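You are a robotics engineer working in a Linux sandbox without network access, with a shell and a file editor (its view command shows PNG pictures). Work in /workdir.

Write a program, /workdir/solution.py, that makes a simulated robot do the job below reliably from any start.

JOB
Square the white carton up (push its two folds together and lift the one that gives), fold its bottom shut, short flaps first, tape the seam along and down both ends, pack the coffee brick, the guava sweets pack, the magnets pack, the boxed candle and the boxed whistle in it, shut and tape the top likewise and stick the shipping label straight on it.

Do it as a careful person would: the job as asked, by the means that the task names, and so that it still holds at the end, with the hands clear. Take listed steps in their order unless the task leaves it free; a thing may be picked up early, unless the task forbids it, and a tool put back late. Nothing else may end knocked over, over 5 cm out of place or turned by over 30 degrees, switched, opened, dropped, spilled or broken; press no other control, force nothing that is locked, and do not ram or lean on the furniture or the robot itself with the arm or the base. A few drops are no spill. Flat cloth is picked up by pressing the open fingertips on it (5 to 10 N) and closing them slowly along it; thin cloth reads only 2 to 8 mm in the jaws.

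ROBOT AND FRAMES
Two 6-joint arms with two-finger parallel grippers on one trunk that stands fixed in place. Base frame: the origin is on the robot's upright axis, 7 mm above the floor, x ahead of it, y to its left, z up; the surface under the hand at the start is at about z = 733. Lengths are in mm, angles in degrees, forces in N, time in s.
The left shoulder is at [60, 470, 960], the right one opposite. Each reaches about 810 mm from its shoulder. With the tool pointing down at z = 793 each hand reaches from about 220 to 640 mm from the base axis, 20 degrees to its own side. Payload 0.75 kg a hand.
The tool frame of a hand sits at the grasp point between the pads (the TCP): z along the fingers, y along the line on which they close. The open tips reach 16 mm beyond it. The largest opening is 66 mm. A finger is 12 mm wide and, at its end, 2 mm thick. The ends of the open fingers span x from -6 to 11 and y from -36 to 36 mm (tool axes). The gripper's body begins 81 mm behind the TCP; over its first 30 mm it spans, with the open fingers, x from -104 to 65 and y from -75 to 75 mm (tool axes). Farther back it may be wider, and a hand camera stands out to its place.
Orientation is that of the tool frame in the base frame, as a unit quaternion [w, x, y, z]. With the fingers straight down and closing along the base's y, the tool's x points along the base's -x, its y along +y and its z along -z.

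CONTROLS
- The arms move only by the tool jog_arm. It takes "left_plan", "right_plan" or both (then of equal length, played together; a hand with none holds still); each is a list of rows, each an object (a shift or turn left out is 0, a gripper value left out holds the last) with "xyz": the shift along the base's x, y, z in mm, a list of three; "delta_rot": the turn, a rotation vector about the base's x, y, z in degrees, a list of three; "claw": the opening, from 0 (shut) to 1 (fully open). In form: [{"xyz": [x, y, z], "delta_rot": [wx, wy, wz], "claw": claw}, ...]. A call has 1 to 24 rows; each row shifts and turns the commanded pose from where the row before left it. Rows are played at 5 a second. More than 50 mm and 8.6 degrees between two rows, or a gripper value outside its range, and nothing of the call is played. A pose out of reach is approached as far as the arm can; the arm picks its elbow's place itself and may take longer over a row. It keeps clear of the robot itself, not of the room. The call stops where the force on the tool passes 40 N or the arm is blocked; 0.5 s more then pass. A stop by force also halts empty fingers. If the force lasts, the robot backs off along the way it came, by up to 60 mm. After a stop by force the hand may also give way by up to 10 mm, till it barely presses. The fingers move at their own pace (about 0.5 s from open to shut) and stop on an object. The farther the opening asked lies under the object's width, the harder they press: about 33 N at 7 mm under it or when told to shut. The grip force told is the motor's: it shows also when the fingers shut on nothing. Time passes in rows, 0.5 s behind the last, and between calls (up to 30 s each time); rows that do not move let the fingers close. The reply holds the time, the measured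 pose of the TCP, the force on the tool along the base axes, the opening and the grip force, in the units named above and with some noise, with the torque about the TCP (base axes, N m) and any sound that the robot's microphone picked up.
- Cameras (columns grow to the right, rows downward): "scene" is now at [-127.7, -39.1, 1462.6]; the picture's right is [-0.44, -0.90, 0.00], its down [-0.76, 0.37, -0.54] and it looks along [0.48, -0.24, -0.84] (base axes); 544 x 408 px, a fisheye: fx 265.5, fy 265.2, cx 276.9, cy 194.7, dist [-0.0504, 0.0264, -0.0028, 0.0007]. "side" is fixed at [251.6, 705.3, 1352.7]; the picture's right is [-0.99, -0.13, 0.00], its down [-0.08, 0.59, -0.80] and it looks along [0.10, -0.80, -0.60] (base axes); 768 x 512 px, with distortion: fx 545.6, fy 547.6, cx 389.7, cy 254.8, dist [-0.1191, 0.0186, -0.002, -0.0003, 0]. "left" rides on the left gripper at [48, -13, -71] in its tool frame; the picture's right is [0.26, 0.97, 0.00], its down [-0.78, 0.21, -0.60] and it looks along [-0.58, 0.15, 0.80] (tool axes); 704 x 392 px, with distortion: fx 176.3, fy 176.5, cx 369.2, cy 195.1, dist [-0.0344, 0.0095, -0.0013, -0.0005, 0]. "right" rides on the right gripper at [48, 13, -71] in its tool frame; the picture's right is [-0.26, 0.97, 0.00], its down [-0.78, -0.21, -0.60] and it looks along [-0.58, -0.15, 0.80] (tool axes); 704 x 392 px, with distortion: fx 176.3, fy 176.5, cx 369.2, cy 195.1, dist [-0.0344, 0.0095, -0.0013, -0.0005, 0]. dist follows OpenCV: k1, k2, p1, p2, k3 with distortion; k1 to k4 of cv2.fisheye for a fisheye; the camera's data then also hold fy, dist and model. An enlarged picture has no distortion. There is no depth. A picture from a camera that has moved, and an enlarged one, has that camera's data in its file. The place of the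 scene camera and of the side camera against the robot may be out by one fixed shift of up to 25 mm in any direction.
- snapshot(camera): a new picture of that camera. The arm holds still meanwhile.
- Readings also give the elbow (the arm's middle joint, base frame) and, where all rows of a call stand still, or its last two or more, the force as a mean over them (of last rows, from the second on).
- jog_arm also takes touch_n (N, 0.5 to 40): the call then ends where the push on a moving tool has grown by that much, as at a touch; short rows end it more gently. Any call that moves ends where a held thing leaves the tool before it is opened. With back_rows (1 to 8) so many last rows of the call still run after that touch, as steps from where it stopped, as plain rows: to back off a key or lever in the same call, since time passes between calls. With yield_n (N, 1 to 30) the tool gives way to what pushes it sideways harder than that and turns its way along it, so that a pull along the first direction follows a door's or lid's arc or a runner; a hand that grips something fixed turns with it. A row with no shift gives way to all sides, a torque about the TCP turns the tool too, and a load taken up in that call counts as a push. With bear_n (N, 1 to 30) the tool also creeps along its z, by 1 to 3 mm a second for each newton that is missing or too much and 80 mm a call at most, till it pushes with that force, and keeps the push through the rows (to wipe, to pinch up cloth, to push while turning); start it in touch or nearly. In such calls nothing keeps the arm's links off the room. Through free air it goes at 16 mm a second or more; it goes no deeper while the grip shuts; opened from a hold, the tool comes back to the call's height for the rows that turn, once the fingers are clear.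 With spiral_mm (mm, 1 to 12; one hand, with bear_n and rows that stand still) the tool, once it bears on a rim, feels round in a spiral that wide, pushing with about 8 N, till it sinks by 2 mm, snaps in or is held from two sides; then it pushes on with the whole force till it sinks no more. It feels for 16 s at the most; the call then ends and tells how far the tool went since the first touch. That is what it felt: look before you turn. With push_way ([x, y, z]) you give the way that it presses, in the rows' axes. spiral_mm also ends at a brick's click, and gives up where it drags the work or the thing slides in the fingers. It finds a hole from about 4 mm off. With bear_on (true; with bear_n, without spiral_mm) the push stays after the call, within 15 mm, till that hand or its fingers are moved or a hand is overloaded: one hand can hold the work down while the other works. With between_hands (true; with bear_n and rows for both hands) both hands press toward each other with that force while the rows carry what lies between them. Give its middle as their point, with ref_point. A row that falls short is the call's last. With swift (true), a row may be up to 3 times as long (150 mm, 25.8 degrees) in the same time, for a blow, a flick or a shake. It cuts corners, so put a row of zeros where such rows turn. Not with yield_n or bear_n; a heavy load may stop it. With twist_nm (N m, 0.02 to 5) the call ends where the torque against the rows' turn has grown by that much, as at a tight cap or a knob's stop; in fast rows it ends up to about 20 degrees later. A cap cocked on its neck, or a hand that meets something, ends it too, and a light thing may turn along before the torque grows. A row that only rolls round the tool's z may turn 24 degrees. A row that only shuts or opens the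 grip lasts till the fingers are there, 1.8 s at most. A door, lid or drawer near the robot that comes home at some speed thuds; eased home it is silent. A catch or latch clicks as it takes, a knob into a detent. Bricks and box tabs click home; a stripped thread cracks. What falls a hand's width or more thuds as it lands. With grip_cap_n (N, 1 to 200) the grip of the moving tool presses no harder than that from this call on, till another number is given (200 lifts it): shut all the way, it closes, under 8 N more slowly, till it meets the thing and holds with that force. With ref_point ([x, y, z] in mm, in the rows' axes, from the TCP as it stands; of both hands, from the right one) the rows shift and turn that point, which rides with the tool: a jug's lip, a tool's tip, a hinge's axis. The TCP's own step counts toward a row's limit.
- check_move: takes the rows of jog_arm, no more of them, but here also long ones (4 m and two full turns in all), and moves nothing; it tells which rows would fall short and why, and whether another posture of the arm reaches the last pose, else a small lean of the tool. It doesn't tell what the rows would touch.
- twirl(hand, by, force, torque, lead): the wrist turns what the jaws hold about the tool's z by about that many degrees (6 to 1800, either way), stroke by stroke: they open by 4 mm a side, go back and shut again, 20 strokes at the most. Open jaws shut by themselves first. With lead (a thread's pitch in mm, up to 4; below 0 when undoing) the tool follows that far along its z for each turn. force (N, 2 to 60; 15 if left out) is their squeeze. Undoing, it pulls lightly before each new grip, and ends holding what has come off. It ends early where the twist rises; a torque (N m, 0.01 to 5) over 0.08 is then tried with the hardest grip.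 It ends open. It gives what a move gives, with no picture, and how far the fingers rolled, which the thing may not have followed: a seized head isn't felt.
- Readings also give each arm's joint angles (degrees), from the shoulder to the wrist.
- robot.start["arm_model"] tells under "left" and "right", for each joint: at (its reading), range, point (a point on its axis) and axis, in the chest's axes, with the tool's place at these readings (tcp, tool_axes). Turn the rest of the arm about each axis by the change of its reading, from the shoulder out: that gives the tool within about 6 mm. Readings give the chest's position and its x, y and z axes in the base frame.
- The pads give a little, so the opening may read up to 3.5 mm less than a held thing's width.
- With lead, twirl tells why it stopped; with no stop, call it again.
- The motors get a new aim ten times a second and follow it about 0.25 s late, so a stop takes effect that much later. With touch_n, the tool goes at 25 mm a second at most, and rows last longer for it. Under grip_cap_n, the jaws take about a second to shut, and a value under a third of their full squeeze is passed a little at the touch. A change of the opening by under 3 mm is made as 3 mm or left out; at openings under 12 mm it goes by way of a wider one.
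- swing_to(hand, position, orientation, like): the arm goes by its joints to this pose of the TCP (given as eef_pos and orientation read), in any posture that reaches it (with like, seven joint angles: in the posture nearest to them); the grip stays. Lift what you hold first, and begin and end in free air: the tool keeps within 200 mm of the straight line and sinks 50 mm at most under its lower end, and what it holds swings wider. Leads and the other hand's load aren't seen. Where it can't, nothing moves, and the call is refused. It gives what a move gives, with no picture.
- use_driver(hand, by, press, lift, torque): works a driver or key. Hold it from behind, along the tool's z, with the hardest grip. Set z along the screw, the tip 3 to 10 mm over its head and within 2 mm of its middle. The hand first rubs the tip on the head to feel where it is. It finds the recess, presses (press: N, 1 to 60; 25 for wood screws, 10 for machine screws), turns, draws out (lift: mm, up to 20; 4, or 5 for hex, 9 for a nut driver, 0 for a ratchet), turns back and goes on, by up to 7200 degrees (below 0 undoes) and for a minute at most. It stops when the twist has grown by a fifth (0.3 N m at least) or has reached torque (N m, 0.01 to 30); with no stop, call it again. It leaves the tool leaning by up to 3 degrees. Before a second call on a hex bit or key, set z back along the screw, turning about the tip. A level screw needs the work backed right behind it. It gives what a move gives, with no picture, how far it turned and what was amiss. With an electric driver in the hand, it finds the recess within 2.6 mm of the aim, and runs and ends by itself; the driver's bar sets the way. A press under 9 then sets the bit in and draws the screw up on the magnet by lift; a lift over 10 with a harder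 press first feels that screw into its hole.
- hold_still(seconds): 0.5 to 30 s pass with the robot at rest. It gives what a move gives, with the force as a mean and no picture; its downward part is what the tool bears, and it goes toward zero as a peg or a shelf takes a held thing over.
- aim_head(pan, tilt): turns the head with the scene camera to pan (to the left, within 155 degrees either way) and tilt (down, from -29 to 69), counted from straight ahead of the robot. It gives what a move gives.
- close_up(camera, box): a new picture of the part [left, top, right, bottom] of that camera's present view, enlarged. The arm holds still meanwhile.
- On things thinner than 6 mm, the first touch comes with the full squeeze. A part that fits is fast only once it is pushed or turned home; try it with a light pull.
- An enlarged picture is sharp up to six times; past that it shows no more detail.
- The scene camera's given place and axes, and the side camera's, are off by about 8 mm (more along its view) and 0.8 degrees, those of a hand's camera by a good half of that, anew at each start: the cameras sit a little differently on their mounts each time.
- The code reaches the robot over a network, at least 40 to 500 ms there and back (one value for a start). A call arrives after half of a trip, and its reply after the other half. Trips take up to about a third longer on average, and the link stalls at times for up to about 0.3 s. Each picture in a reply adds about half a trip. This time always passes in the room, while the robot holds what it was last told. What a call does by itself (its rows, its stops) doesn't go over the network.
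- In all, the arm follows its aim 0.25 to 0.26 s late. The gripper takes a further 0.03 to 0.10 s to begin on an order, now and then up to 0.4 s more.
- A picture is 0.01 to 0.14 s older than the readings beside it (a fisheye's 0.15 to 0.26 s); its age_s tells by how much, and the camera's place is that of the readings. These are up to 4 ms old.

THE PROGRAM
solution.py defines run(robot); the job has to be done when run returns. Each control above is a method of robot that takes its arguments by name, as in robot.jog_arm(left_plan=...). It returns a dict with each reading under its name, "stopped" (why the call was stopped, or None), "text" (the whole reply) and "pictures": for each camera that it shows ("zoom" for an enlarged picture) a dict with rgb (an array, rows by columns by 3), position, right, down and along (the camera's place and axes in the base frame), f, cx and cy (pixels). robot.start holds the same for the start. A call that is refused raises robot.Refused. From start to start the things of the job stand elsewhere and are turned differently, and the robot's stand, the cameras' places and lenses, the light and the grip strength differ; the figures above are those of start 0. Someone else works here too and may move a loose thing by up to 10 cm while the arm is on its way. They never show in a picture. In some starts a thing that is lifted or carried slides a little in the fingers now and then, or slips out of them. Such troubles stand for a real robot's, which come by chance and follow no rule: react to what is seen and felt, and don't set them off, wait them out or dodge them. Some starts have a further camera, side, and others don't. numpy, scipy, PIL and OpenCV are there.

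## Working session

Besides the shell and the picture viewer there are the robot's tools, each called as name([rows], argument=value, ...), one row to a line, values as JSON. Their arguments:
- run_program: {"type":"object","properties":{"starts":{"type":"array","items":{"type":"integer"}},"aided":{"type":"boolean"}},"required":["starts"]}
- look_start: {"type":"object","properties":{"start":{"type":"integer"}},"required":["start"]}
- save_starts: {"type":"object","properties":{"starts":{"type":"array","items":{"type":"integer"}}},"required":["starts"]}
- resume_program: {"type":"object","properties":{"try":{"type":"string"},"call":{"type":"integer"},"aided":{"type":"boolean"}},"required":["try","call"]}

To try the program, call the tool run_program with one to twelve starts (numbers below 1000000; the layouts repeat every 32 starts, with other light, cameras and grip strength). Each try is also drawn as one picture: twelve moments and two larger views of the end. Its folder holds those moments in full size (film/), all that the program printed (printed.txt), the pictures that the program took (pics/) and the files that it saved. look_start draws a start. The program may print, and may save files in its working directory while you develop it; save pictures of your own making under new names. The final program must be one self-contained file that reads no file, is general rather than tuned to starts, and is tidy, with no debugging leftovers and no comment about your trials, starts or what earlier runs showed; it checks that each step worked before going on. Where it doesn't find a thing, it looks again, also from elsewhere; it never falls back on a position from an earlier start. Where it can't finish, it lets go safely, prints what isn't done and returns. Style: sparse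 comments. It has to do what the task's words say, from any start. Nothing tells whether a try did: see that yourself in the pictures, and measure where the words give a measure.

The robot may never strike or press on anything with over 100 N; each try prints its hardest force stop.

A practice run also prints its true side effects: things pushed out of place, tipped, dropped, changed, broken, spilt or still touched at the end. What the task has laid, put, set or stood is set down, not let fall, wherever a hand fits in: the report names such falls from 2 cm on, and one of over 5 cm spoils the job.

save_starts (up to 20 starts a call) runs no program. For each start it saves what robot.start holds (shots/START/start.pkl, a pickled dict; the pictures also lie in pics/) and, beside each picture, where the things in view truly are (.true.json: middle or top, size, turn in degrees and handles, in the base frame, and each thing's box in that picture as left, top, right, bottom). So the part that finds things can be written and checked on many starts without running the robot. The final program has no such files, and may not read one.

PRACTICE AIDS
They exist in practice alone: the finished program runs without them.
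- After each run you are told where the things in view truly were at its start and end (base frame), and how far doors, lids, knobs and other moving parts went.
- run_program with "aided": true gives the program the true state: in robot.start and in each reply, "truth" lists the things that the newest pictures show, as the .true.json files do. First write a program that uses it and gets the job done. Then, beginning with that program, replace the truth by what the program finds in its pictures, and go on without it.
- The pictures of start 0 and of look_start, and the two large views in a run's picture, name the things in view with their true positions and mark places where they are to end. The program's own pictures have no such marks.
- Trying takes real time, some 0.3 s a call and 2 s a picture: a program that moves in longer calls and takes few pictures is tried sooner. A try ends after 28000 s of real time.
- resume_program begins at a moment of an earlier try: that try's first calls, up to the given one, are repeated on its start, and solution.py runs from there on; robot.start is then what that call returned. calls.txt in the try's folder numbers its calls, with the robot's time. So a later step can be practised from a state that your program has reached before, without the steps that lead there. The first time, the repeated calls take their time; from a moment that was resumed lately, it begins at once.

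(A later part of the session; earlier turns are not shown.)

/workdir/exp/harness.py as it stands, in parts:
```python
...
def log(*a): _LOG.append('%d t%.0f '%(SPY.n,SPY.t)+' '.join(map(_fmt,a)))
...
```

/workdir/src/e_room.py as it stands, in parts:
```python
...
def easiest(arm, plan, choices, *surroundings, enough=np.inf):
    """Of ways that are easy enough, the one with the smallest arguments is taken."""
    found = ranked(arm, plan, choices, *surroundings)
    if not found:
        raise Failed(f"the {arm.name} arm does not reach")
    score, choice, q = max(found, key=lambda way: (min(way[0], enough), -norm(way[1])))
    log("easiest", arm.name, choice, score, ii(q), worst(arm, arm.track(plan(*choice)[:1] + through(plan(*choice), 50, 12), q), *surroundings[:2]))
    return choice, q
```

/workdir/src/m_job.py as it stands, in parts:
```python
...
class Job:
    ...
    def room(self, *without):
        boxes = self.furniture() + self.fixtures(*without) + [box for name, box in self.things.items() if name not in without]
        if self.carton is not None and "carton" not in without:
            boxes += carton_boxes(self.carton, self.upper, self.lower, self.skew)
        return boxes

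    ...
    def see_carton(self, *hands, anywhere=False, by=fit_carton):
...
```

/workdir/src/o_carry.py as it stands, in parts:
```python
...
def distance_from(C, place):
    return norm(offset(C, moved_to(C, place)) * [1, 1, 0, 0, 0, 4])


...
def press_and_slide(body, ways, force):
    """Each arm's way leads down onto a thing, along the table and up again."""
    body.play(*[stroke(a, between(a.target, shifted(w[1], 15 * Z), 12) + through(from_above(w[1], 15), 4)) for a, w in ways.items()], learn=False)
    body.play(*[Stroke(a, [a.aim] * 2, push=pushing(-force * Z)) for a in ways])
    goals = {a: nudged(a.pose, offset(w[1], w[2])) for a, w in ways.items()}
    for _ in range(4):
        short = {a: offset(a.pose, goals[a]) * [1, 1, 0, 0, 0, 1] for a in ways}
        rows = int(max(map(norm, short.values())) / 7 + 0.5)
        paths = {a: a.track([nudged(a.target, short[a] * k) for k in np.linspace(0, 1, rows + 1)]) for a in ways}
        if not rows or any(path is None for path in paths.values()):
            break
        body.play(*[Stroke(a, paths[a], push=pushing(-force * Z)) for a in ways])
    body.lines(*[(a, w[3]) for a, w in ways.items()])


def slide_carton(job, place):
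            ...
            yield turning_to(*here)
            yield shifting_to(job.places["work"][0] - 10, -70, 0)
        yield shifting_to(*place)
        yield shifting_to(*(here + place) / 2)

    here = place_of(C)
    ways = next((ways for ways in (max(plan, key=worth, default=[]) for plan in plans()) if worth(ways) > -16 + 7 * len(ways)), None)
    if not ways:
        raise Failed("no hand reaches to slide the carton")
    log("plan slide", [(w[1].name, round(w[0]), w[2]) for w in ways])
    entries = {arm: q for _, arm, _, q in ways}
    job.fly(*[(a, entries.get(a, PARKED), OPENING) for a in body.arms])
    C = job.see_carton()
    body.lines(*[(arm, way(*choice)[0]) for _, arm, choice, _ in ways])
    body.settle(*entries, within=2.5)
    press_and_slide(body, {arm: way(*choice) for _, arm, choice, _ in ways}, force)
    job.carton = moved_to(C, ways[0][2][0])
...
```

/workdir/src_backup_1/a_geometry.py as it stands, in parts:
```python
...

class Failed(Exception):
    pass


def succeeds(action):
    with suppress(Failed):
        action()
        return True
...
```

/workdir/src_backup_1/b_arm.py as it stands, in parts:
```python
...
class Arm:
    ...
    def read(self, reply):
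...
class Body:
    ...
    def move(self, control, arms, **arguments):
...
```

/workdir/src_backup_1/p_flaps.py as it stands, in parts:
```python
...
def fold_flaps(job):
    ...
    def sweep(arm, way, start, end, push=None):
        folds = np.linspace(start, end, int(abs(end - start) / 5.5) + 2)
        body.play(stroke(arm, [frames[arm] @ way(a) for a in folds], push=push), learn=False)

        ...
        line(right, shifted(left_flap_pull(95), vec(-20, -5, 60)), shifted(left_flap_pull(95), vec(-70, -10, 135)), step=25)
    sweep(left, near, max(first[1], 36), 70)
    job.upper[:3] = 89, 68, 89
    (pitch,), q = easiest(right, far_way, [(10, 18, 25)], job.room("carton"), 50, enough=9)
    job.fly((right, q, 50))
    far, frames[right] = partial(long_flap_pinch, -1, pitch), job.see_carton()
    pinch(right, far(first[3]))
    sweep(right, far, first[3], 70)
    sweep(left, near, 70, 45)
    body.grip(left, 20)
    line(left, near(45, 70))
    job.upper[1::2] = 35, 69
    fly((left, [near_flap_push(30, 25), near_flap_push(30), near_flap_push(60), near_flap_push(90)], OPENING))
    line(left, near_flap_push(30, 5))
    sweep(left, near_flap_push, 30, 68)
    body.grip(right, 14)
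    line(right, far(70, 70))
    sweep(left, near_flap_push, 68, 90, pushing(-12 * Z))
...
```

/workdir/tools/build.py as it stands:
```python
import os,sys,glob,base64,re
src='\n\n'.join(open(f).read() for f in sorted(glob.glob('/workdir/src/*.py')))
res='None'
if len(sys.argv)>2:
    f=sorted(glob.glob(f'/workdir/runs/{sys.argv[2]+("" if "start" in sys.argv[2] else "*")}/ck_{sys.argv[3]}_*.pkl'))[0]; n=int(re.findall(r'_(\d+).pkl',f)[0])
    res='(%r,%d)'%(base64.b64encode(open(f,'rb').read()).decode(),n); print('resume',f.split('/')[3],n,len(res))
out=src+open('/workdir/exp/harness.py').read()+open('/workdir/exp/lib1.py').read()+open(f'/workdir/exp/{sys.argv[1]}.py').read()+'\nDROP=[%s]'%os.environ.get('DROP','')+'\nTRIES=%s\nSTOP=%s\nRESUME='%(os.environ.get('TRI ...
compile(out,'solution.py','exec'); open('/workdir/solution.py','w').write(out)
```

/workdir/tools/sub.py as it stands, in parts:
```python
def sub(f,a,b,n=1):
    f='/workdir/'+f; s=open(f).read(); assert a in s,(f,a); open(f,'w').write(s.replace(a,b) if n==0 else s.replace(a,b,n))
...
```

```bash
cd /workdir && cat > /tmp/e.py <<'E'
exec(open('/workdir/tools/sub.py').read())
sub('src/a_geometry.py','''class Failed(Exception):
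    pass
''','''class Failed(Exception):
    pass


class NoWay(Failed):
    """A move that was not begun, for want of reach or room."""
''')
sub('src/e_room.py','''    if not found:
        raise Failed(f"the {arm.name} arm does not reach")
''','''    if not found or found[0][0] < -22:
        raise NoWay(f"the {arm.name} arm lacks reach or room")
''')
sub('src/o_carry.py','''raise Failed("no hand reaches to slide the carton")''','''raise NoWay("no hand reaches to slide the carton")''')
sub('src/o_carry.py','''    for _ in range(4):
        if distance_from(job.carton, place) <= min(within, job.leeway):
            return
        move(job, place)
        job.see_carton(anywhere=True)
''','''    with suppress(NoWay):
        for _ in range(4):
            if distance_from(job.carton, place) <= min(within, job.leeway):
                return
            move(job, place)
            job.see_carton(anywhere=True)
''')
sub('src/p_flaps.py','''    sweep(left, near, 70, 45)
''','''    with suppress(Failed):  # so short a move may count as blocked
        sweep(left, near, 70, 45)
''')
E
python3 /tmp/e.py; cat src/n_square.py; cat > /tmp/a.py <<'E'
import glob,re,collections
c=collections.Counter(); n=0
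for f in sorted(glob.glob('runs/1[1-3][0-9]_start*/log.txt')):
    t=open(f).read()
    if 'CHECKPOINT survey' not in t: continue
    n+=1; seen=set()
    for l in t.split('\n'):
        if 'TROUBLE' in l:
            m=l.split('TROUBLE ')[1]; m=re.sub(r':\d+|\d+|a move was stopped in row|; the commanded.*one|\(the readings.*?\)','',m)
            m=re.sub(r'coffee brick|guava sweets pack|magnets pack|boxed \w+','X',m)
            if m not in seen: seen.add(m); c[m]+=1
print(n)
for m,k in c.most_common(): print(k,m[:150])
E
python3 /tmp/a.py
```

```text
# ---------------------------------------------------------------- squaring the carton up

FLAT = 88.0


def ground_frame(C, skew):
    """The middle of the wall that a lying carton rests on: x away from the robot, y to the left."""
    return C @ pose(hinge(1, 1, skew)[:3, 3] * [1, 1, 0] + BOARD / 2 * Y, np.stack([-Z, X, -Y], 1))


def fold_pin(y, z, lean=26):
    """The shut left fingers at the left fold."""
    return pose([0, y, z], rx(-lean) @ rz(-90) @ DOWN) @ pose([1.5, 0, -TIP])


def fold_hook(y, z):
    """The outer finger of the open right hand."""
    return fingertip([0, y, z], rx(22) @ DOWN, -33)


def tip_on_fold(angle):
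    return fold_hook(-120 - 174 * cos(angle), 3.5 + 174 * sin(angle))


def astride_fold(angle, off=0):
    return fold_hook(-124 - off - 174 * cos(angle) + np.interp(angle, [2, 70, 90], [22, 7, 0]), max(4, 174 * sin(angle) - 19))


def lock_push(head, pitch, roll, height, fold, off=0):
    """The shut left fingers on the left bottom flap of the lying carton."""
    point = apply(inv(ground_frame(np.eye(4), 0)), on_flap(0, fold, (off, -height, 72)))
    return fingertip(point, pointing(-head - (95 - fold) / 95 * (80 - head) / 2, pitch, roll))


LOCK_CHOICES = (40, 55, 70), (5, 20, 35), (-90, -60, -30, 0, 30, 60, 90), (-55, -25, 15)


def square_up(job):
    """Opens the flat carton, and creases its left bottom flap, which then keeps it square."""
    body, (left, right) = job.body, job.body.arms
    F = ground_frame(job.carton, job.skew)

    def pressure(angle, force):
        return force * F[:3, :3] @ vec(0, cos(angle), -sin(angle))

    def swing_up(way, start, end, rows, force):
        angles = np.linspace(start, end, rows)
        forces = [pressure(a * (0.415 if way is tip_on_fold else 1), force) for a in angles]
        strokes = [stroke(right, [F @ way(a) for a in angles], push=[pushing(f, (3, -33, TIP)) for f in forces])]
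        pins = [fold_pin(120, pin_height + np.interp(a, [78, 88], [0, 26]), np.interp(a, [45, 75, 88], [26, 35, 52])) for a in angles]
        strokes.append(stroke(left, [F @ T for T in pins], push=[pushing(f * [-1, -1, 0] - (10 if end < 20 else 4) * Z) for f in forces]))
        body.play(*strokes)
        trace_square(job, F, end, tips())

    def tips():
        return apply(inv(F) @ left.pose, [-1.5, 0, TIP]), apply(inv(F) @ right.pose, [3.3, -33, TIP])

    job.fly((left, [F @ fold_pin(132, 60), F @ fold_pin(116, 0)], 0),
            (right, [F @ T for T in (fold_hook(-325, 60 + 174 * cos(job.skew)), tip_on_fold(2), tip_on_fold(70), astride_fold(97))], OPENING))
    F = ground_frame(job.see_carton(), job.skew)
    body.lines((left, F @ fold_pin(134, 20)), (right, F @ fold_hook(-303, 18)), step=12)
    body.lines((left, F @ fold_pin(134, 7)), (right, F @ fold_hook(-303, 5)), step=4)
    body.touch_down(left, right)
    pin, hook = tips()
    F, pin_height = shifted(F, (hook[2] - 0.7) * Z), pin[2] - hook[2] + 0.7
    log("touch", pin[2], hook[2])
    body.lines((left, F @ fold_pin(134, pin_height)), (right, F @ fold_hook(-303, 8.5)), step=3, learn=False)
    body.settle(right, within=1)
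    F = F @ pose([0, tips()[1][1] + 294, 0])
    body.line(left, F @ fold_pin(116, pin_height), step=4, push=pushing(pressure(0, -7) - 5 * Z))
    if job.skew > 75:
        for stage in (1.6, 1.6, 2, 17), (1.6, 14, 6, 17), (14, 35, 6, 10):
            swing_up(tip_on_fold, *stage)
        if norm(np.subtract(*tips())) < 381:
            raise Failed("the carton's fold slipped off the finger")
        swing_up(tip_on_fold, 35, 72, 8, 6)
        down = zip(np.linspace(70, 15, 10), np.linspace(0, -20, 10))
        body.play(stroke(right, [F @ shifted(tip_on_fold(angle), off * Y) for angle, off in down]), learn=False)
        body.line(right, F @ astride_fold(14, 45), F @ astride_fold(12, 25), step=8)
    body.line(right, F @ astride_fold(12), step=5, learn=False)
    for stage in (12, 45, 10, 3), (45, 68, 7, 4), (68, 97, 11, 12), (97, 92, 3, 18):
        swing_up(astride_fold, *stage)
    body.line(left, F @ fold_pin(140, 45, 52), F @ fold_pin(185, 110, 40))
    job.carton, job.skew = F @ inv(ground_frame(np.eye(4), 0)), 0
    F = ground_frame(job.see_carton(), job.skew)
    if abs(job.skew) > 7:
        raise Failed("the carton did not come square")
    for _ in range(3):
        if job.upper[0] < 40:
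            lock_square(job)
    body.line(right, F @ shifted(astride_fold(91), vec(0, -10, 15)), F @ shifted(astride_fold(91), vec(0, -40, 60)), step=10)
    job.see_carton()
    if abs(job.skew) > 12:
        raise Failed("the carton did not stay square")


def lock_square(job):
    body, left = job.body, job.body.left
    F, boxes = ground_frame(job.carton, job.skew), carton_boxes(job.carton)
    choice, q = easiest(left, lambda *c: [F @ lock_push(*c, *at) for at in ((0, 30), (0,), (45,), (90,))], LOCK_CHOICES,
                        job.room("carton") + boxes[:1] + boxes[2:], 0)
    job.fly((left, q, 0))
    body.line(left, F @ lock_push(*choice, 0, 10))
    body.play(stroke(left, [F @ lock_push(*choice, fold) for fold in np.linspace(0, 90, 22)]), learn=False)
    trace_flaps(job, "lock")
    body.play(stroke(left, [F @ lock_push(*choice, fold, off) for fold, off in np.linspace((86, 8), (0, 30), 16)]), learn=False)
    job.upper[0] = 42
    job.see_carton()
48
5   (left hand): the held thing left the tool make_room>move_aside>pick>line>move
5 the X is not to be seen make_room>move_aside>pick>see_thing
3 the X is not to be seen fill>pack_one>pick>see_thing
3 the tape tore tape_seam>lay_tape
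2 the tape does not cover the seam and both ends tape_seam
2 no hand can take the X to the carton fill
2   (left hand): the held thing left the tool>pick>line>move
2 the X is not in the fingers fill>pack_one>move_aside>pick
2   (left hand): the arm was blocked shut_flaps>fold_flaps>sweep>move
1 no free way for the right arm tape_seam>lay_tape>fly>travel
1 the X is not in the fingers fill>pack_one>pick
1 the left arm does not reach fill>pack_one>move_aside>put>line>stroke>__init__
1 the left arm does not reach recover>put>fly
1 the X is not to be seen fill>pack_one>move_aside>pick>see_thing
1 the left arm does not reach fill>pack_one>move_aside>pick>line>stroke>__init__
1 the left arm does not reach fill>pack_one>pick>line>stroke>__init__
1   (left hand): the force on the tool passed its limit at  N  make_room>move_aside>pick>line>move
1   (left hand): the force on the tool passed its limit at  N  make_room>move_aside>pick>settle>move
1   (right hand): the held thing left the tool tape_seam>pick_gun>line>move
1 the label is not to be seen stick_label>see_stuck_label
1 the carton did not turn with the hands stand_up>lift_carton>carry
1 the X is not in the carton fill>pack_one
1 a flap stands open beside the hand tape_seam>lay_tape>press_seam
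1 the carton is not to be seen open_carton>square_up>see_carton
1 the left arm does not reach tape_seam>lay_tape>press_seam>fly
1 the right arm does not reach stick_label>take_label>fly
1   (right hand): the force on the tool passed its limit at  N  open_carton>bring>slide_carton>press_and_slide>move
1 the carton did not come square open_carton>square_up
1   (left hand): the force on the tool passed its limit at  N  open_carton>square_up>line>move
1   (right hand): the held thing left the tool>pick>line>move
1   (right hand): the force on the tool passed its limit at  N  shut_flaps>bring>lift_carton>carry>fly>travel>move
1   (left hand): the held thing left the tool>move_aside>pick>line>move
```

```bash
cd /workdir; ls view | head -50
```

```text
a.png
m.png
m2.png
reg.pkl
```

```bash
cd /workdir; python3 tools/dryall.py 2 12 13 20; TRIES=7 python3 tools/build.py full
```

```text
2: 520c; 12: 526c stand-3; 13: 495c; 20: 453c drag; 
```

run_program(starts=[216,217,218,219,220,221,222,223,224,225,226,227], aided=true)

```text
start 216: the program ran to its end; ended at 1307 s after 700 calls; force stops 0; side effects: none; picture: runs/133_start216/film.png
truly, at the start (base frame, mm): coffee brick middle [260.0, 192.0, 756.0], turned -94.0 degrees; white carton inside top [250.0, -41.0, 827.0], turned -77.0 degrees; guava sweets pack middle [477.0, 192.0, 753.0], turned 4.0 degrees; magnets pack middle [520.0, 14.0, 750.0], turned 42.0 degrees; boxed candle middle [297.0, 323.0, 757.0], turned 169.0 degrees; boxed whistle middle [595.0, 105.0, 755.0], turned -101.0 degrees; shipping label middle [593.0, -262.0, 813.0], turned -77.0 degrees; white carton left top flap middle [373.0, 23.0, 747.0], turned to 0.0 degrees (shut 90.0, open 0.0); white carton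 left wall middle [286.0, 3.0, 747.0], turned to 2.0 degrees (shut 90.0, open 0.0); white carton front top flap middle [385.0, -10.0, 740.0], turned to 0.0 degrees (shut 90.0, open 0.0); white carton back wall middle [330.0, -197.0, 750.0], turned to 178.0 degrees (shut 90.0, open 0.0); white carton left bottom flap middle [198.0, -16.0, 747.0], turned to 0.0 degrees (shut 90.0, open 0.0); white carton back top flap middle [422.0, -176.0, 750.0], turned to 0.0 degrees (shut 90.0, open 0.0); white carton back bottom flap middle [239.0, -217.0, 750.0], turned to 0.0 degrees (shut 90.0, open 0.0); white carton front bottom flap middle [202.0, -51.0, 740.0], turned to 0.0 degrees (shut 90.0, open 0.0); label feeder middle [619.0, -256.0, 776.0], turned -77.0 degrees
truly, at the end (base frame, mm): white carton middle [452.0, -47.0, 791.0], turned -72.0 degrees; coffee brick middle [389.0, -10.0, 763.0], turned 108.0 degrees; guava sweets pack middle [420.0, -118.0, 760.0], turned 105.0 degrees; magnets pack middle [388.0, -14.0, 793.0], turned 109.0 degrees; boxed candle middle [321.0, -36.0, 764.0], turned 105.0 degrees; boxed whistle middle [350.0, -129.0, 762.0], turned -72.0 degrees; shipping label middle [333.0, -90.0, 843.0], turned 18.0 degrees; red tape gun middle [427.0, -485.0, 767.0], turned 26.0 degrees; white carton right top flap middle [394.0, -152.0, 837.0], turned to 89.9 degrees (shut 90.0, open 0.0); white carton right wall middle [409.0, -192.0, 791.0], turned to 88.3 degrees (shut 90.0, open 0.0)
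truly, parts that move: white carton left top flap turns from 90 (shut) to 0 (open) degrees: 0 at the start, -2.3 to 90.3 on the way, 89.9 at the end; white carton left wall turns from 90 (shut) to 0 (open) degrees: 2 at the start, 2 to 95.5 on the way, 88.3 at the end; white carton front top flap turns from 90 (shut) to 0 (open) degrees: 0 at the start, -1.9 to 90.3 on the way, 90.2 at the end; white carton back wall turns from 90 (shut) to 0 (open) degrees: 178 at the start, 84.6 to 178 on the way, 91.7 at the end; white carton left bottom flap turns from 90 (shut) to 0 (open) degrees: 0 at the start, 0 to 92.6 on the way, 89.7 at the end; white carton back top flap turns from 90 (shut) to 0 (open) degrees: 0 at the start, -0.3 to 90.3 on the way, 90.2 at the end; white carton back bottom flap turns from 90 (shut) to 0 (open) degrees: 0 at the start, -1.5 to 90.3 on the way, 90 at the end; white carton front bottom flap turns from 90 (shut) to 0 (open) degrees: 0 at the start, -2.6 to 90.3 on the way, 90 at the end

start 217: the program ran to its end; ended at 1248 s after 649 calls; force stops 0; side effects: none; picture: runs/133_start217/film.png
truly, at the start (base frame, mm): white carton middle [395.0, 13.0, 732.0], turned -90.0 degrees; coffee brick middle [256.0, 289.0, 749.0], turned -104.0 degrees; white carton inside top [351.0, 13.0, 819.0], turned -90.0 degrees; guava sweets pack middle [348.0, 287.0, 746.0], turned -90.0 degrees; magnets pack middle [485.0, 209.0, 743.0], turned 142.0 degrees; boxed candle middle [566.0, 366.0, 750.0], turned -109.0 degrees; boxed whistle middle [623.0, 103.0, 748.0], turned -153.0 degrees; shipping label middle [568.0, -212.0, 806.0], turned -81.0 degrees; white carton back bottom flap middle [301.0, -157.0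, 742.0], turned to 0.0 degrees (shut 90.0, open 0.0); white carton back wall middle [395.0, -157.0, 742.0], turned to 178.0 degrees (shut 90.0, open 0.0); white carton front bottom flap middle [301.0, 12.0, 732.0], turned to 0.0 degrees (shut 90.0, open 0.0); white carton left bottom flap middle [305.0, 48.0, 739.0], turned to 0.0 degrees (shut 90.0, open 0.0); white carton left wall middle [395.0, 48.0, 739.0], turned to 2.0 degrees (shut 90.0, open 0.0); white carton back top flap middle [489.0, -157.0, 742.0], turned to 0.0 degrees (shut 90.0, open 0.0); white carton front top flap middle [489.0, 13.0, 732.0], turned to 0.0 degrees (shut 90.0, open 0.0); white carton left top flap middle [485.0, 48.0, 739.0], turned to 0.0 degrees (shut 90.0, open 0.0)
truly, at the end (base frame, mm): white carton middle [426.0, -49.0, 783.0], turned -72.0 degrees; coffee brick middle [362.0, -15.0, 756.0], turned 110.0 degrees; white carton inside top [344.0, -76.0, 738.0], turned -72.0 degrees; guava sweets pack middle [395.0, -121.0, 753.0], turned -74.0 degrees; magnets pack middle [360.0, -18.0, 786.0], turned 109.0 degrees; boxed candle middle [293.0, -37.0, 757.0], turned 107.0 degrees; boxed whistle middle [322.0, -129.0, 755.0], turned -63.0 degrees; shipping label middle [308.0, -94.0, 836.0], turned 19.0 degrees; red tape gun middle [503.0, -414.0, 760.0], turned -9.0 degrees; white carton right top flap middle [368.0, -154.0, 830.0], turned to 89.9 degrees (shut 90.0, open 0.0); white carton right wall middle [383.0, -195.0, 783.0], turned to 87.9 degrees (shut 90.0, open 0.0)
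truly, parts that move: white carton back bottom flap turns from 90 (shut) to 0 (open) degrees: 0 at the start, -1.1 to 90.3 on the way, 90 at the end; white carton back wall turns from 90 (shut) to 0 (open) degrees: 178 at the start, 84.1 to 178 on the way, 92.1 at the end; white carton front bottom flap turns from 90 (shut) to 0 (open) degrees: 0 at the start, -2.5 to 90.3 on the way, 90 at the end; white carton left bottom flap turns from 90 (shut) to 0 (open) degrees: 0 at the start, 0 to 94.1 on the way, 89.7 at the end; white carton left wall turns from 90 (shut) to 0 (open) degrees: 2 at the start, 2 to 95.9 on the way, 87.9 at the end; white carton back top flap turns from 90 (shut) to 0 (open) degrees: 0 at the start, -1.5 to 90.2 on the way, 90.2 at the end; white carton front top flap turns from 90 (shut) to 0 (open) degrees: 0 at the start, -2.1 to 90.3 on the way, 90.2 at the end; white carton left top flap turns from 90 (shut) to 0 (open) degrees: 0 at the start, 0 to 94.7 on the way, 89.9 at the end

start 218: the program ran to its end; ended at 1265 s after 656 calls; force stops 0; side effects: none; picture: runs/133_start218/film.png
truly, at the start (base frame, mm): white carton middle [328.0, 127.0, 746.0], turned -88.0 degrees; coffee brick middle [263.0, 316.0, 762.0], turned 77.0 degrees; white carton inside top [283.0, 126.0, 833.0], turned -88.0 degrees; guava sweets pack middle [501.0, 290.0, 759.0], turned 170.0 degrees; magnets pack middle [332.0, 463.0, 756.0], turned -79.0 degrees; boxed candle middle [534.0, 440.0, 763.0], turned -81.0 degrees; boxed whistle middle [549.0, 101.0, 761.0], turned -11.0 degrees; shipping label middle [614.0, -105.0, 819.0], turned -82.0 degrees; white carton back wall middle [334.0, -43.0, 756.0], turned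 to 178.0 degrees (shut 90.0, open 0.0); white carton back top flap middle [428.0, -39.0, 756.0], turned to 0.0 degrees (shut 90.0, open 0.0); white carton back bottom flap middle [240.0, -46.0, 756.0], turned to 0.0 degrees (shut 90.0, open 0.0); white carton front top flap middle [421.0, 131.0, 746.0], turned to 0.0 degrees (shut 90.0, open 0.0); white carton left wall middle [326.0, 162.0, 753.0], turned to 2.0 degrees (shut 90.0, open 0.0); white carton front bottom flap middle [234.0, 124.0, 746.0], turned to 0.0 degrees (shut 90.0, open 0.0); white carton left top flap middle [416.0, 166.0, 753.0], turned to 0.0 degrees (shut 90.0, open 0.0); white carton left bottom flap middle [236.0, 159.0, 753.0], turned to 0.0 degrees (shut 90.0, open 0.0)
truly, at the end (base frame, mm): white carton middle [426.0, 64.0, 797.0], turned -74.0 degrees; coffee brick middle [359.0, 105.0, 769.0], turned -73.0 degrees; white carton inside top [343.0, 40.0, 752.0], turned -74.0 degrees; guava sweets pack middle [392.0, -4.0, 766.0], turned -74.0 degrees; magnets pack middle [358.0, 102.0, 799.0], turned -74.0 degrees; boxed candle middle [291.0, 82.0, 770.0], turned 106.0 degrees; shipping label middle [306.0, 22.0, 849.0], turned 16.0 degrees; red tape gun middle [491.0, -349.0, 773.0], turned 40.0 degrees
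truly, parts that move: white carton back wall turns from 90 (shut) to 0 (open) degrees: 178 at the start, 85.7 to 178 on the way, 92 at the end; white carton back top flap turns from 90 (shut) to 0 (open) degrees: 0 at the start, -0.3 to 90.2 on the way, 90.1 at the end; white carton back bottom flap turns from 90 (shut) to 0 (open) degrees: 0 at the start, -1 to 90.3 on the way, 90 at the end; white carton front top flap turns from 90 (shut) to 0 (open) degrees: 0 at the start, -2.4 to 90.3 on the way, 90.1 at the end; white carton left wall turns from 90 (shut) to 0 (open) degrees: 2 at the start, 2 to 94.4 on the way, 88 at the end; white carton front bottom flap turns from 90 (shut) to 0 (open) degrees: 0 at the start, -2.2 to 90.3 on the way, 90 at the end; white carton left top flap turns from 90 (shut) to 0 (open) degrees: 0 at the start, -1.3 to 92.4 on the way, 89.9 at the end; white carton left bottom flap turns from 90 (shut) to 0 (open) degrees: 0 at the start, 0 to 93.8 on the way, 89.7 at the end

start 219: the program ran to its end; ended at 1273 s after 672 calls; force stops 0; side effects: none; picture: runs/133_start219/film.png
truly, at the start (base frame, mm): white carton middle [345.0, -7.0, 734.0], turned -86.0 degrees; coffee brick middle [601.0, 194.0, 750.0], turned -13.0 degrees; white carton inside top [301.0, -10.0, 821.0], turned -86.0 degrees; guava sweets pack middle [640.0, 293.0, 747.0], turned -180.0 degrees; magnets pack middle [625.0, 73.0, 744.0], turned 106.0 degrees; boxed candle middle [338.0, 203.0, 751.0], turned -23.0 degrees; boxed whistle middle [487.0, 201.0, 749.0], turned 85.0 degrees; shipping label middle [581.0, -284.0, 807.0], turned -121.0 degrees; white carton left wall middle [343.0, 28.0, 741.0], turned to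 2.0 degrees (shut 90.0, open 0.0); white carton back wall middle [356.0, -177.0, 744.0], turned to 178.0 degrees (shut 90.0, open 0.0); white carton front bottom flap middle [251.0, -13.0, 734.0], turned to 0.0 degrees (shut 90.0, open 0.0); white carton front top flap middle [439.0, -1.0, 734.0], turned to 0.0 degrees (shut 90.0, open 0.0); white carton left bottom flap middle [253.0, 22.0, 741.0], turned to 0.0 degrees (shut 90.0, open 0.0); white carton left top flap middle [433.0, 33.0, 741.0], turned to 0.0 degrees (shut 90.0, open 0.0); white carton back bottom flap middle [262.0, -183.0, 744.0], turned to 0.0 degrees (shut 90.0, open 0.0); white carton back top flap middle [449.0, -171.0, 744.0], turned to 0.0 degrees (shut 90.0, open 0.0)
truly, at the end (base frame, mm): white carton middle [444.0, 11.0, 784.0], turned -72.0 degrees; coffee brick middle [381.0, 54.0, 757.0], turned 113.0 degrees; white carton inside top [362.0, -16.0, 740.0], turned -72.0 degrees; guava sweets pack middle [411.0, -59.0, 754.0], turned 108.0 degrees; magnets pack middle [377.0, 44.0, 787.0], turned -73.0 degrees; boxed candle middle [312.0, 24.0, 758.0], turned 105.0 degrees; boxed whistle middle [340.0, -64.0, 756.0], turned 115.0 degrees; shipping label middle [327.0, -31.0, 837.0], turned 17.0 degrees; red tape gun middle [399.0, -423.0, 761.0], turned -10.0 degrees
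truly, parts that move: white carton left wall turns from 90 (shut) to 0 (open) degrees: 2 at the start, 2 to 96.2 on the way, 87.9 at the end; white carton back wall turns from 90 (shut) to 0 (open) degrees: 178 at the start, 83.8 to 178 on the way, 92.1 at the end; white carton front bottom flap turns from 90 (shut) to 0 (open) degrees: 0 at the start, -2.3 to 90.3 on the way, 90 at the end; white carton front top flap turns from 90 (shut) to 0 (open) degrees: 0 at the start, -1.2 to 90.3 on the way, 90.2 at the end; white carton left bottom flap turns from 90 (shut) to 0 (open) degrees: 0 at the start, 0 to 93.7 on the way, 89.7 at the end; white carton left top flap turns from 90 (shut) to 0 (open) degrees: 0 at the start, -0.3 to 94.1 on the way, 90 at the end; white carton back bottom flap turns from 90 (shut) to 0 (open) degrees: 0 at the start, -1.1 to 90.3 on the way, 90 at the end; white carton back top flap turns from 90 (shut) to 0 (open) degrees: 0 at the start, -0.1 to 90.3 on the way, 90.3 at the end

start 220: the program ran to its end; ended at 1661 s after 861 calls; force stops 1, the hardest at 40 N; side effects: none; picture: runs/133_start220/film.png
truly, at the start (base frame, mm): coffee brick middle [367.0, 105.0, 749.0], turned -104.0 degrees; white carton inside top [377.0, -129.0, 820.0], turned -104.0 degrees; guava sweets pack middle [454.0, 84.0, 746.0], turned -104.0 degrees; magnets pack middle [539.0, 53.0, 743.0], turned -102.0 degrees; boxed candle middle [653.0, 119.0, 750.0], turned 39.0 degrees; boxed whistle middle [597.0, -248.0, 748.0], turned -21.0 degrees; shipping label middle [576.0, -409.0, 806.0], turned -104.0 degrees; white carton back wall middle [380.0, -305.0, 743.0], turned to 178.0 degrees (shut 90.0, open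 0.0); white carton back bottom flap middle [289.0, -282.0, 743.0], turned to 0.0 degrees (shut 90.0, open 0.0); white carton front bottom flap middle [329.0, -117.0, 733.0], turned to 0.0 degrees (shut 90.0, open 0.0); white carton left wall middle [429.0, -105.0, 740.0], turned to 2.0 degrees (shut 90.0, open 0.0); white carton left bottom flap middle [341.0, -84.0, 740.0], turned to 0.0 degrees (shut 90.0, open 0.0); white carton right wall middle [372.0, -339.0, 736.0], turned to 2.0 degrees (shut 90.0, open 0.0); white carton right bottom flap middle [284.0, -317.0, 736.0], turned to -0.0 degrees (shut 90.0, open 0.0); white carton back top flap middle [471.0, -327.0, 743.0], turned to 0.0 degrees (shut 90.0, open 0.0); white carton front top flap middle [512.0, -162.0, 733.0], turned to 0.0 degrees (shut 90.0, open 0.0)
truly, at the end (base frame, mm): white carton middle [485.0, -48.0, 783.0], turned -75.0 degrees; coffee brick middle [424.0, -10.0, 756.0], turned 103.0 degrees; white carton inside top [402.0, -71.0, 739.0], turned -75.0 degrees; guava sweets pack middle [452.0, -118.0, 753.0], turned -76.0 degrees; magnets pack middle [421.0, -10.0, 786.0], turned 111.0 degrees; boxed candle middle [353.0, -29.0, 757.0], turned 104.0 degrees; boxed whistle middle [378.0, -122.0, 755.0], turned -75.0 degrees; shipping label middle [365.0, -82.0, 836.0], turned 15.0 degrees; red tape gun middle [366.0, -569.0, 760.0], turned -4.0 degrees
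truly, parts that move: white carton back wall turns from 90 (shut) to 0 (open) degrees: 178 at the start, 85.6 to 178 on the way, 92.3 at the end; white carton back bottom flap turns from 90 (shut) to 0 (open) degrees: 0 at the start, -1.5 to 90.3 on the way, 90 at the end; white carton front bottom flap turns from 90 (shut) to 0 (open) degrees: 0 at the start, -2.6 to 90.3 on the way, 90 at the end; white carton left wall turns from 90 (shut) to 0 (open) degrees: 2 at the start, 2 to 94.4 on the way, 87.7 at the end; white carton left bottom flap turns from 90 (shut) to 0 (open) degrees: 0 at the start, 0 to 94.4 on the way, 89.7 at the end; white carton right wall turns from 90 (shut) to 0 (open) degrees: 2 at the start, 2 to 94.4 on the way, 87.7 at the end; white carton right bottom flap turns from 90 (shut) to 0 (open) degrees: -0 at the start, -0.1 to 121.1 on the way, 89.7 at the end; white carton back top flap turns from 90 (shut) to 0 (open) degrees: 0 at the start, -0.7 to 90.3 on the way, 90.2 at the end

start 221: the program ran to its end; ended at 1485 s after 638 calls; force stops 0; side effects: none; picture: runs/133_start221/film.png
truly, at the start (base frame, mm): white carton middle [438.0, 76.0, 733.0], turned -111.0 degrees; coffee brick middle [246.0, 283.0, 749.0], turned -76.0 degrees; white carton inside top [397.0, 93.0, 820.0], turned -111.0 degrees; guava sweets pack middle [328.0, 432.0, 746.0], turned 104.0 degrees; magnets pack middle [354.0, 306.0, 743.0], turned 115.0 degrees; boxed candle middle [458.0, 441.0, 750.0], turned -100.0 degrees; boxed whistle middle [653.0, 172.0, 748.0], turned -25.0 degrees; shipping label middle [633.0, -91.0, 806.0], turned -85.0 degrees; white carton back wall middle [376.0, -82.0, 743.0], turned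 to 178.0 degrees (shut 90.0, open 0.0); white carton back bottom flap middle [289.0, -48.0, 743.0], turned to 0.0 degrees (shut 90.0, open 0.0); white carton back top flap middle [464.0, -116.0, 743.0], turned to 0.0 degrees (shut 90.0, open 0.0); white carton front bottom flap middle [351.0, 111.0, 733.0], turned to 0.0 degrees (shut 90.0, open 0.0); white carton left wall middle [451.0, 109.0, 740.0], turned to 2.0 degrees (shut 90.0, open 0.0); white carton left bottom flap middle [367.0, 142.0, 740.0], turned to 0.0 degrees (shut 90.0, open 0.0); white carton front top flap middle [526.0, 42.0, 733.0], turned to 0.0 degrees (shut 90.0, open 0.0); white carton left top flap middle [535.0, 76.0, 740.0], turned to 0.0 degrees (shut 90.0, open 0.0)
truly, at the end (base frame, mm): white carton middle [440.0, 65.0, 784.0], turned -77.0 degrees; coffee brick middle [383.0, 107.0, 756.0], turned -77.0 degrees; white carton inside top [355.0, 45.0, 739.0], turned -77.0 degrees; guava sweets pack middle [404.0, -2.0, 753.0], turned -78.0 degrees; magnets pack middle [373.0, 103.0, 786.0], turned 103.0 degrees; boxed candle middle [301.0, 87.0, 757.0], turned 96.0 degrees; boxed whistle middle [331.0, -5.0, 755.0], turned -77.0 degrees; shipping label middle [324.0, 33.0, 836.0], turned 13.0 degrees
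truly, parts that move: white carton back wall turns from 90 (shut) to 0 (open) degrees: 178 at the start, 82.5 to 178 on the way, 92.3 at the end; white carton back bottom flap turns from 90 (shut) to 0 (open) degrees: 0 at the start, -1.4 to 90.3 on the way, 90 at the end; white carton back top flap turns from 90 (shut) to 0 (open) degrees: 0 at the start, -0.3 to 90.3 on the way, 90.2 at the end; white carton front bottom flap turns from 90 (shut) to 0 (open) degrees: 0 at the start, -1.9 to 90.3 on the way, 90 at the end; white carton left wall turns from 90 (shut) to 0 (open) degrees: 2 at the start, 2 to 97.5 on the way, 87.7 at the end; white carton left bottom flap turns from 90 (shut) to 0 (open) degrees: 0 at the start, 0 to 95.4 on the way, 89.7 at the end; white carton front top flap turns from 90 (shut) to 0 (open) degrees: 0 at the start, -4 to 90.3 on the way, 90.1 at the end; white carton left top flap turns from 90 (shut) to 0 (open) degrees: 0 at the start, 0 to 95.2 on the way, 90 at the end

start 222: the program ran to its end; ended at 1564 s after 797 calls; force stops 0; side effects: none; picture: runs/133_start222/film.png
truly, at the start (base frame, mm): white carton middle [368.0, -60.0, 751.0], turned -76.0 degrees; coffee brick middle [316.0, 168.0, 767.0], turned -97.0 degrees; white carton inside top [325.0, -71.0, 838.0], turned -76.0 degrees; guava sweets pack middle [392.0, 150.0, 764.0], turned -101.0 degrees; magnets pack middle [530.0, 173.0, 761.0], turned -165.0 degrees; boxed candle middle [540.0, 258.0, 768.0], turned 3.0 degrees; boxed whistle middle [653.0, 212.0, 766.0], turned -140.0 degrees; shipping label middle [601.0, -312.0, 824.0], turned -109.0 degrees; white carton front bottom flap middle [277.0, -83.0, 751.0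], turned to 0.0 degrees (shut 90.0, open 0.0); white carton left bottom flap middle [272.0, -48.0, 758.0], turned to 0.0 degrees (shut 90.0, open 0.0); white carton left wall middle [360.0, -26.0, 758.0], turned to 2.0 degrees (shut 90.0, open 0.0); white carton back bottom flap middle [320.0, -247.0, 761.0], turned to 0.0 degrees (shut 90.0, open 0.0); white carton back wall middle [410.0, -224.0, 761.0], turned to 178.0 degrees (shut 90.0, open 0.0); white carton front top flap middle [459.0, -36.0, 751.0], turned to 0.0 degrees (shut 90.0, open 0.0); white carton left top flap middle [447.0, -3.0, 758.0], turned to 0.0 degrees (shut 90.0, open 0.0); white carton back top flap middle [501.0, -201.0, 761.0], turned to 0.0 degrees (shut 90.0, open 0.0)
truly, at the end (base frame, mm): white carton middle [455.0, -48.0, 801.0], turned -73.0 degrees; coffee brick middle [393.0, -12.0, 774.0], turned 109.0 degrees; white carton inside top [372.0, -73.0, 757.0], turned -73.0 degrees; guava sweets pack middle [423.0, -119.0, 771.0], turned -75.0 degrees; magnets pack middle [392.0, -14.0, 804.0], turned 108.0 degrees; boxed candle middle [323.0, -33.0, 775.0], turned -75.0 degrees; boxed whistle middle [351.0, -125.0, 773.0], turned 113.0 degrees; shipping label middle [335.0, -89.0, 854.0], turned 17.0 degrees; red tape gun middle [497.0, -531.0, 778.0], turned 3.0 degrees; white carton right top flap middle [394.0, -152.0, 848.0], turned to 89.9 degrees (shut 90.0, open 0.0); white carton right wall middle [407.0, -193.0, 802.0], turned to 87.7 degrees (shut 90.0, open 0.0)
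truly, parts that move: white carton front bottom flap turns from 90 (shut) to 0 (open) degrees: 0 at the start, -2.4 to 90.3 on the way, 90 at the end; white carton left bottom flap turns from 90 (shut) to 0 (open) degrees: 0 at the start, 0 to 95 on the way, 89.7 at the end; white carton left wall turns from 90 (shut) to 0 (open) degrees: 2 at the start, 2 to 95.3 on the way, 87.7 at the end; white carton back bottom flap turns from 90 (shut) to 0 (open) degrees: 0 at the start, -1.1 to 90.3 on the way, 90 at the end; white carton back wall turns from 90 (shut) to 0 (open) degrees: 178 at the start, 84.7 to 178 on the way, 92.3 at the end; white carton front top flap turns from 90 (shut) to 0 (open) degrees: 0 at the start, -2 to 90.3 on the way, 90.1 at the end; white carton left top flap turns from 90 (shut) to 0 (open) degrees: 0 at the start, 0 to 93 on the way, 89.9 at the end; white carton back top flap turns from 90 (shut) to 0 (open) degrees: 0 at the start, -0.7 to 90.3 on the way, 90.2 at the end

start 223: the program ran to its end; ended at 1458 s after 741 calls; force stops 0; side effects: none; picture: runs/133_start223/film.png
truly, at the start (base frame, mm): white carton middle [374.0, -89.0, 738.0], turned -62.0 degrees; coffee brick middle [293.0, 126.0, 754.0], turned -81.0 degrees; white carton inside top [335.0, -109.0, 825.0], turned -62.0 degrees; guava sweets pack middle [381.0, 139.0, 751.0], turned -95.0 degrees; magnets pack middle [508.0, 183.0, 748.0], turned -61.0 degrees; boxed candle middle [478.0, 265.0, 755.0], turned 178.0 degrees; boxed whistle middle [550.0, 21.0, 753.0], turned -78.0 degrees; shipping label middle [667.0, -286.0, 811.0], turned -69.0 degrees; white carton back bottom flap middle [370.0, -283.0, 748.0], turned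 to 0.0 degrees (shut 90.0, open 0.0); white carton back wall middle [453.0, -239.0, 748.0], turned to 178.0 degrees (shut 90.0, open 0.0); white carton front bottom flap middle [291.0, -132.0, 738.0], turned to 0.0 degrees (shut 90.0, open 0.0); white carton right bottom flap middle [389.0, -312.0, 741.0], turned to -0.0 degrees (shut 90.0, open 0.0); white carton left bottom flap middle [278.0, -99.0, 745.0], turned to 0.0 degrees (shut 90.0, open 0.0); white carton right wall middle [469.0, -271.0, 741.0], turned to 2.0 degrees (shut 90.0, open 0.0); white carton left wall middle [358.0, -57.0, 745.0], turned to 2.0 degrees (shut 90.0, open 0.0); white carton back top flap middle [536.0, -196.0, 748.0], turned to 0.0 degrees (shut 90.0, open 0.0)
truly, at the end (base frame, mm): white carton middle [466.0, -57.0, 789.0], turned -71.0 degrees; coffee brick middle [399.0, -22.0, 761.0], turned 109.0 degrees; white carton inside top [384.0, -85.0, 744.0], turned -71.0 degrees; guava sweets pack middle [434.0, -126.0, 758.0], turned -71.0 degrees; magnets pack middle [397.0, -24.0, 791.0], turned 107.0 degrees; boxed candle middle [332.0, -46.0, 762.0], turned 109.0 degrees; boxed whistle middle [363.0, -137.0, 760.0], turned -65.0 degrees; shipping label middle [344.0, -102.0, 841.0], turned 19.0 degrees; red tape gun middle [495.0, -522.0, 765.0], turned 9.0 degrees; white carton right top flap middle [409.0, -162.0, 836.0], turned to 89.9 degrees (shut 90.0, open 0.0); white carton right wall middle [424.0, -203.0, 789.0], turned to 88.3 degrees (shut 90.0, open 0.0)
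truly, parts that move: white carton back bottom flap turns from 90 (shut) to 0 (open) degrees: 0 at the start, -1 to 90.3 on the way, 90 at the end; white carton back wall turns from 90 (shut) to 0 (open) degrees: 178 at the start, 83.6 to 178 on the way, 91.7 at the end; white carton front bottom flap turns from 90 (shut) to 0 (open) degrees: 0 at the start, -2.1 to 90.3 on the way, 90 at the end; white carton right bottom flap turns from 90 (shut) to 0 (open) degrees: -0 at the start, -0 to 124.4 on the way, 89.7 at the end; white carton left bottom flap turns from 90 (shut) to 0 (open) degrees: 0 at the start, 0 to 94.8 on the way, 89.7 at the end; white carton right wall turns from 90 (shut) to 0 (open) degrees: 2 at the start, 2 to 96.5 on the way, 88.3 at the end; white carton left wall turns from 90 (shut) to 0 (open) degrees: 2 at the start, 2 to 96.5 on the way, 88.3 at the end; white carton back top flap turns from 90 (shut) to 0 (open) degrees: 0 at the start, -0.7 to 90.3 on the way, 90.1 at the end

start 224: the program ran to its end; ended at 1633 s after 736 calls; force stops 0; side effects: none; picture: runs/133_start224/film.png
truly, at the start (base frame, mm): white carton middle [451.0, -404.0, 749.0], turned -111.0 degrees; coffee brick middle [371.0, -165.0, 765.0], turned -95.0 degrees; white carton inside top [410.0, -388.0, 835.0], turned -111.0 degrees; guava sweets pack middle [455.0, -119.0, 762.0], turned -98.0 degrees; magnets pack middle [716.0, -280.0, 759.0], turned 8.0 degrees; boxed candle middle [640.0, -158.0, 766.0], turned 58.0 degrees; boxed whistle middle [672.0, -449.0, 764.0], turned -132.0 degrees; shipping label middle [743.0, -627.0, 822.0], turned -109.0 degrees; white carton front bottom flap middle [364.0, -370.0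, 749.0], turned to 0.0 degrees (shut 90.0, open 0.0); white carton left bottom flap middle [380.0, -339.0, 756.0], turned to 0.0 degrees (shut 90.0, open 0.0); white carton back bottom flap middle [303.0, -529.0, 758.0], turned to 0.0 degrees (shut 90.0, open 0.0); white carton right bottom flap middle [294.0, -563.0, 752.0], turned to -0.0 degrees (shut 90.0, open 0.0); white carton left wall middle [464.0, -371.0, 756.0], turned to 2.0 degrees (shut 90.0, open 0.0); white carton back wall middle [390.0, -562.0, 758.0], turned to 178.0 degrees (shut 90.0, open 0.0); white carton right wall middle [378.0, -595.0, 752.0], turned to 2.0 degrees (shut 90.0, open 0.0); white carton left top flap middle [548.0, -403.0, 756.0], turned to 0.0 degrees (shut 90.0, open 0.0)
truly, at the end (base frame, mm): white carton middle [451.0, -404.0, 749.0], turned -111.0 degrees; coffee brick middle [371.0, -165.0, 765.0], turned -95.0 degrees; white carton inside top [410.0, -388.0, 835.0], turned -111.0 degrees; guava sweets pack middle [455.0, -119.0, 762.0], turned -98.0 degrees; magnets pack middle [716.0, -280.0, 759.0], turned 8.0 degrees; boxed candle middle [640.0, -158.0, 766.0], turned 58.0 degrees; boxed whistle middle [672.0, -449.0, 764.0], turned -132.0 degrees; shipping label middle [743.0, -627.0, 822.0], turned -109.0 degrees; white carton back bottom flap middle [303.0, -529.0, 758.0], turned to 0.0 degrees (shut 90.0, open 0.0); white carton right bottom flap middle [294.0, -563.0, 752.0], turned to -0.0 degrees (shut 90.0, open 0.0); white carton back wall middle [390.0, -562.0, 758.0], turned to 178.0 degrees (shut 90.0, open 0.0); white carton right wall middle [378.0, -595.0, 752.0], turned to 2.0 degrees (shut 90.0, open 0.0); white carton front bottom flap middle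 [364.0, -370.0, 749.0], turned to 0.0 degrees (shut 90.0, open 0.0); white carton left bottom flap middle [380.0, -339.0, 756.0], turned to 0.0 degrees (shut 90.0, open 0.0); white carton back top flap middle [478.0, -596.0, 758.0], turned to 0.0 degrees (shut 90.0, open 0.0); white carton left wall middle [464.0, -371.0, 756.0], turned to 2.0 degrees (shut 90.0, open 0.0)
truly, parts that move: white carton front bottom flap turns from 90 (shut) to 0 (open) degrees: 0 at the start, 0 to 0 on the way, 0 at the end; white carton left bottom flap turns from 90 (shut) to 0 (open) degrees: 0 at the start, 0 to 0 on the way, 0 at the end; white carton back bottom flap turns from 90 (shut) to 0 (open) degrees: 0 at the start, 0 to 0 on the way, 0 at the end; white carton right bottom flap turns from 90 (shut) to 0 (open) degrees: -0 at the start, -0 to -0 on the way, -0 at the end; white carton left wall turns from 90 (shut) to 0 (open) degrees: 2 at the start, 2 to 2 on the way, 2 at the end; white carton back wall turns from 90 (shut) to 0 (open) degrees: 178 at the start, 178 to 178 on the way, 178 at the end; white carton right wall turns from 90 (shut) to 0 (open) degrees: 2 at the start, 2 to 2 on the way, 2 at the end; white carton left top flap turns from 90 (shut) to 0 (open) degrees: 0 at the start, 0 to 0 on the way, 0 at the end
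Failed('the tape gun is not to be seen')

start 225: the program ran to its end; ended at 1498 s after 664 calls; force stops 0; side effects: none; picture: runs/133_start225/film.png
truly, at the start (base frame, mm): white carton middle [433.0, -7.0, 741.0], turned -100.0 degrees; coffee brick middle [365.0, 309.0, 758.0], turned -56.0 degrees; white carton inside top [389.0, 1.0, 828.0], turned -100.0 degrees; guava sweets pack middle [524.0, 325.0, 755.0], turned 149.0 degrees; magnets pack middle [521.0, 165.0, 752.0], turned 177.0 degrees; boxed candle middle [633.0, 269.0, 759.0], turned 73.0 degrees; boxed whistle middle [641.0, 83.0, 757.0], turned -138.0 degrees; shipping label middle [708.0, -240.0, 815.0], turned -105.0 degrees; white carton back bottom flap middle [311.0, -158.0, 751.0], turned to 0.0 degrees (shut 90.0, open 0.0); white carton front bottom flap middle [340.0, 9.0, 741.0], turned to 0.0 degrees (shut 90.0, open 0.0); white carton right bottom flap middle [309.0, -193.0, 744.0], turned to -0.0 degrees (shut 90.0, open 0.0); white carton left bottom flap middle [350.0, 43.0, 748.0], turned to 0.0 degrees (shut 90.0, open 0.0); white carton back wall middle [404.0, -174.0, 751.0], turned to 178.0 degrees (shut 90.0, open 0.0); white carton left wall middle [438.0, 28.0, 748.0], turned to 2.0 degrees (shut 90.0, open 0.0); white carton right wall middle [398.0, -209.0, 744.0], turned to 2.0 degrees (shut 90.0, open 0.0); white carton left top flap middle [527.0, 13.0, 748.0], turned to 0.0 degrees (shut 90.0, open 0.0)
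truly, at the end (base frame, mm): white carton middle [462.0, -27.0, 792.0], turned -78.0 degrees; coffee brick middle [400.0, 12.0, 765.0], turned 102.0 degrees; white carton inside top [377.0, -45.0, 747.0], turned -78.0 degrees; guava sweets pack middle [426.0, -95.0, 762.0], turned -79.0 degrees; magnets pack middle [414.0, 9.0, 795.0], turned -75.0 degrees; boxed candle middle [323.0, -11.0, 766.0], turned -79.0 degrees; boxed whistle middle [354.0, -98.0, 764.0], turned -69.0 degrees; shipping label middle [343.0, -57.0, 844.0], turned 12.0 degrees; red tape gun middle [468.0, -388.0, 769.0], turned 12.0 degrees
truly, parts that move: white carton back bottom flap turns from 90 (shut) to 0 (open) degrees: 0 at the start, -1 to 90.3 on the way, 90 at the end; white carton front bottom flap turns from 90 (shut) to 0 (open) degrees: 0 at the start, -1.8 to 90.3 on the way, 90 at the end; white carton right bottom flap turns from 90 (shut) to 0 (open) degrees: -0 at the start, -0 to 125.8 on the way, 89.7 at the end; white carton left bottom flap turns from 90 (shut) to 0 (open) degrees: 0 at the start, 0 to 94.5 on the way, 89.7 at the end; white carton back wall turns from 90 (shut) to 0 (open) degrees: 178 at the start, 83.3 to 178 on the way, 92.3 at the end; white carton left wall turns from 90 (shut) to 0 (open) degrees: 2 at the start, 2 to 96.8 on the way, 87.7 at the end; white carton right wall turns from 90 (shut) to 0 (open) degrees: 2 at the start, 2 to 96.7 on the way, 87.7 at the end; white carton left top flap turns from 90 (shut) to 0 (open) degrees: 0 at the start, 0 to 96 on the way, 90 at the end

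start 226: the program ran to its end; ended at 1325 s after 695 calls; force stops 0; side effects: none; picture: runs/133_start226/film.png
truly, at the start (base frame, mm): white carton middle [276.0, -119.0, 734.0], turned -112.0 degrees; coffee brick middle [320.0, 244.0, 750.0], turned -21.0 degrees; white carton inside top [235.0, -103.0, 821.0], turned -112.0 degrees; guava sweets pack middle [379.0, 80.0, 747.0], turned -33.0 degrees; magnets pack middle [524.0, 134.0, 744.0], turned 147.0 degrees; boxed candle middle [441.0, -182.0, 751.0], turned -140.0 degrees; boxed whistle middle [497.0, 45.0, 749.0], turned -53.0 degrees; shipping label middle [466.0, -402.0, 807.0], turned -108.0 degrees; white carton left wall middle [289.0, -86.0, 741.0], turned to 2.0 degrees (shut 90.0, open 0.0); white carton left bottom flap middle [206.0, -53.0, 741.0], turned to 0.0 degrees (shut 90.0, open 0.0); white carton left top flap middle [373.0, -120.0, 741.0], turned to 0.0 degrees (shut 90.0, open 0.0); white carton front top flap middle [364.0, -154.0, 734.0], turned to 0.0 degrees (shut 90.0, open 0.0); white carton front bottom flap middle [189.0, -84.0, 734.0], turned to 0.0 degrees (shut 90.0, open 0.0); white carton back top flap middle [301.0, -312.0, 744.0], turned to 0.0 degrees (shut 90.0, open 0.0); white carton back wall middle [214.0, -277.0, 744.0], turned to 178.0 degrees (shut 90.0, open 0.0); white carton back bottom flap middle [126.0, -242.0, 744.0], turned to 0.0 degrees (shut 90.0, open 0.0)
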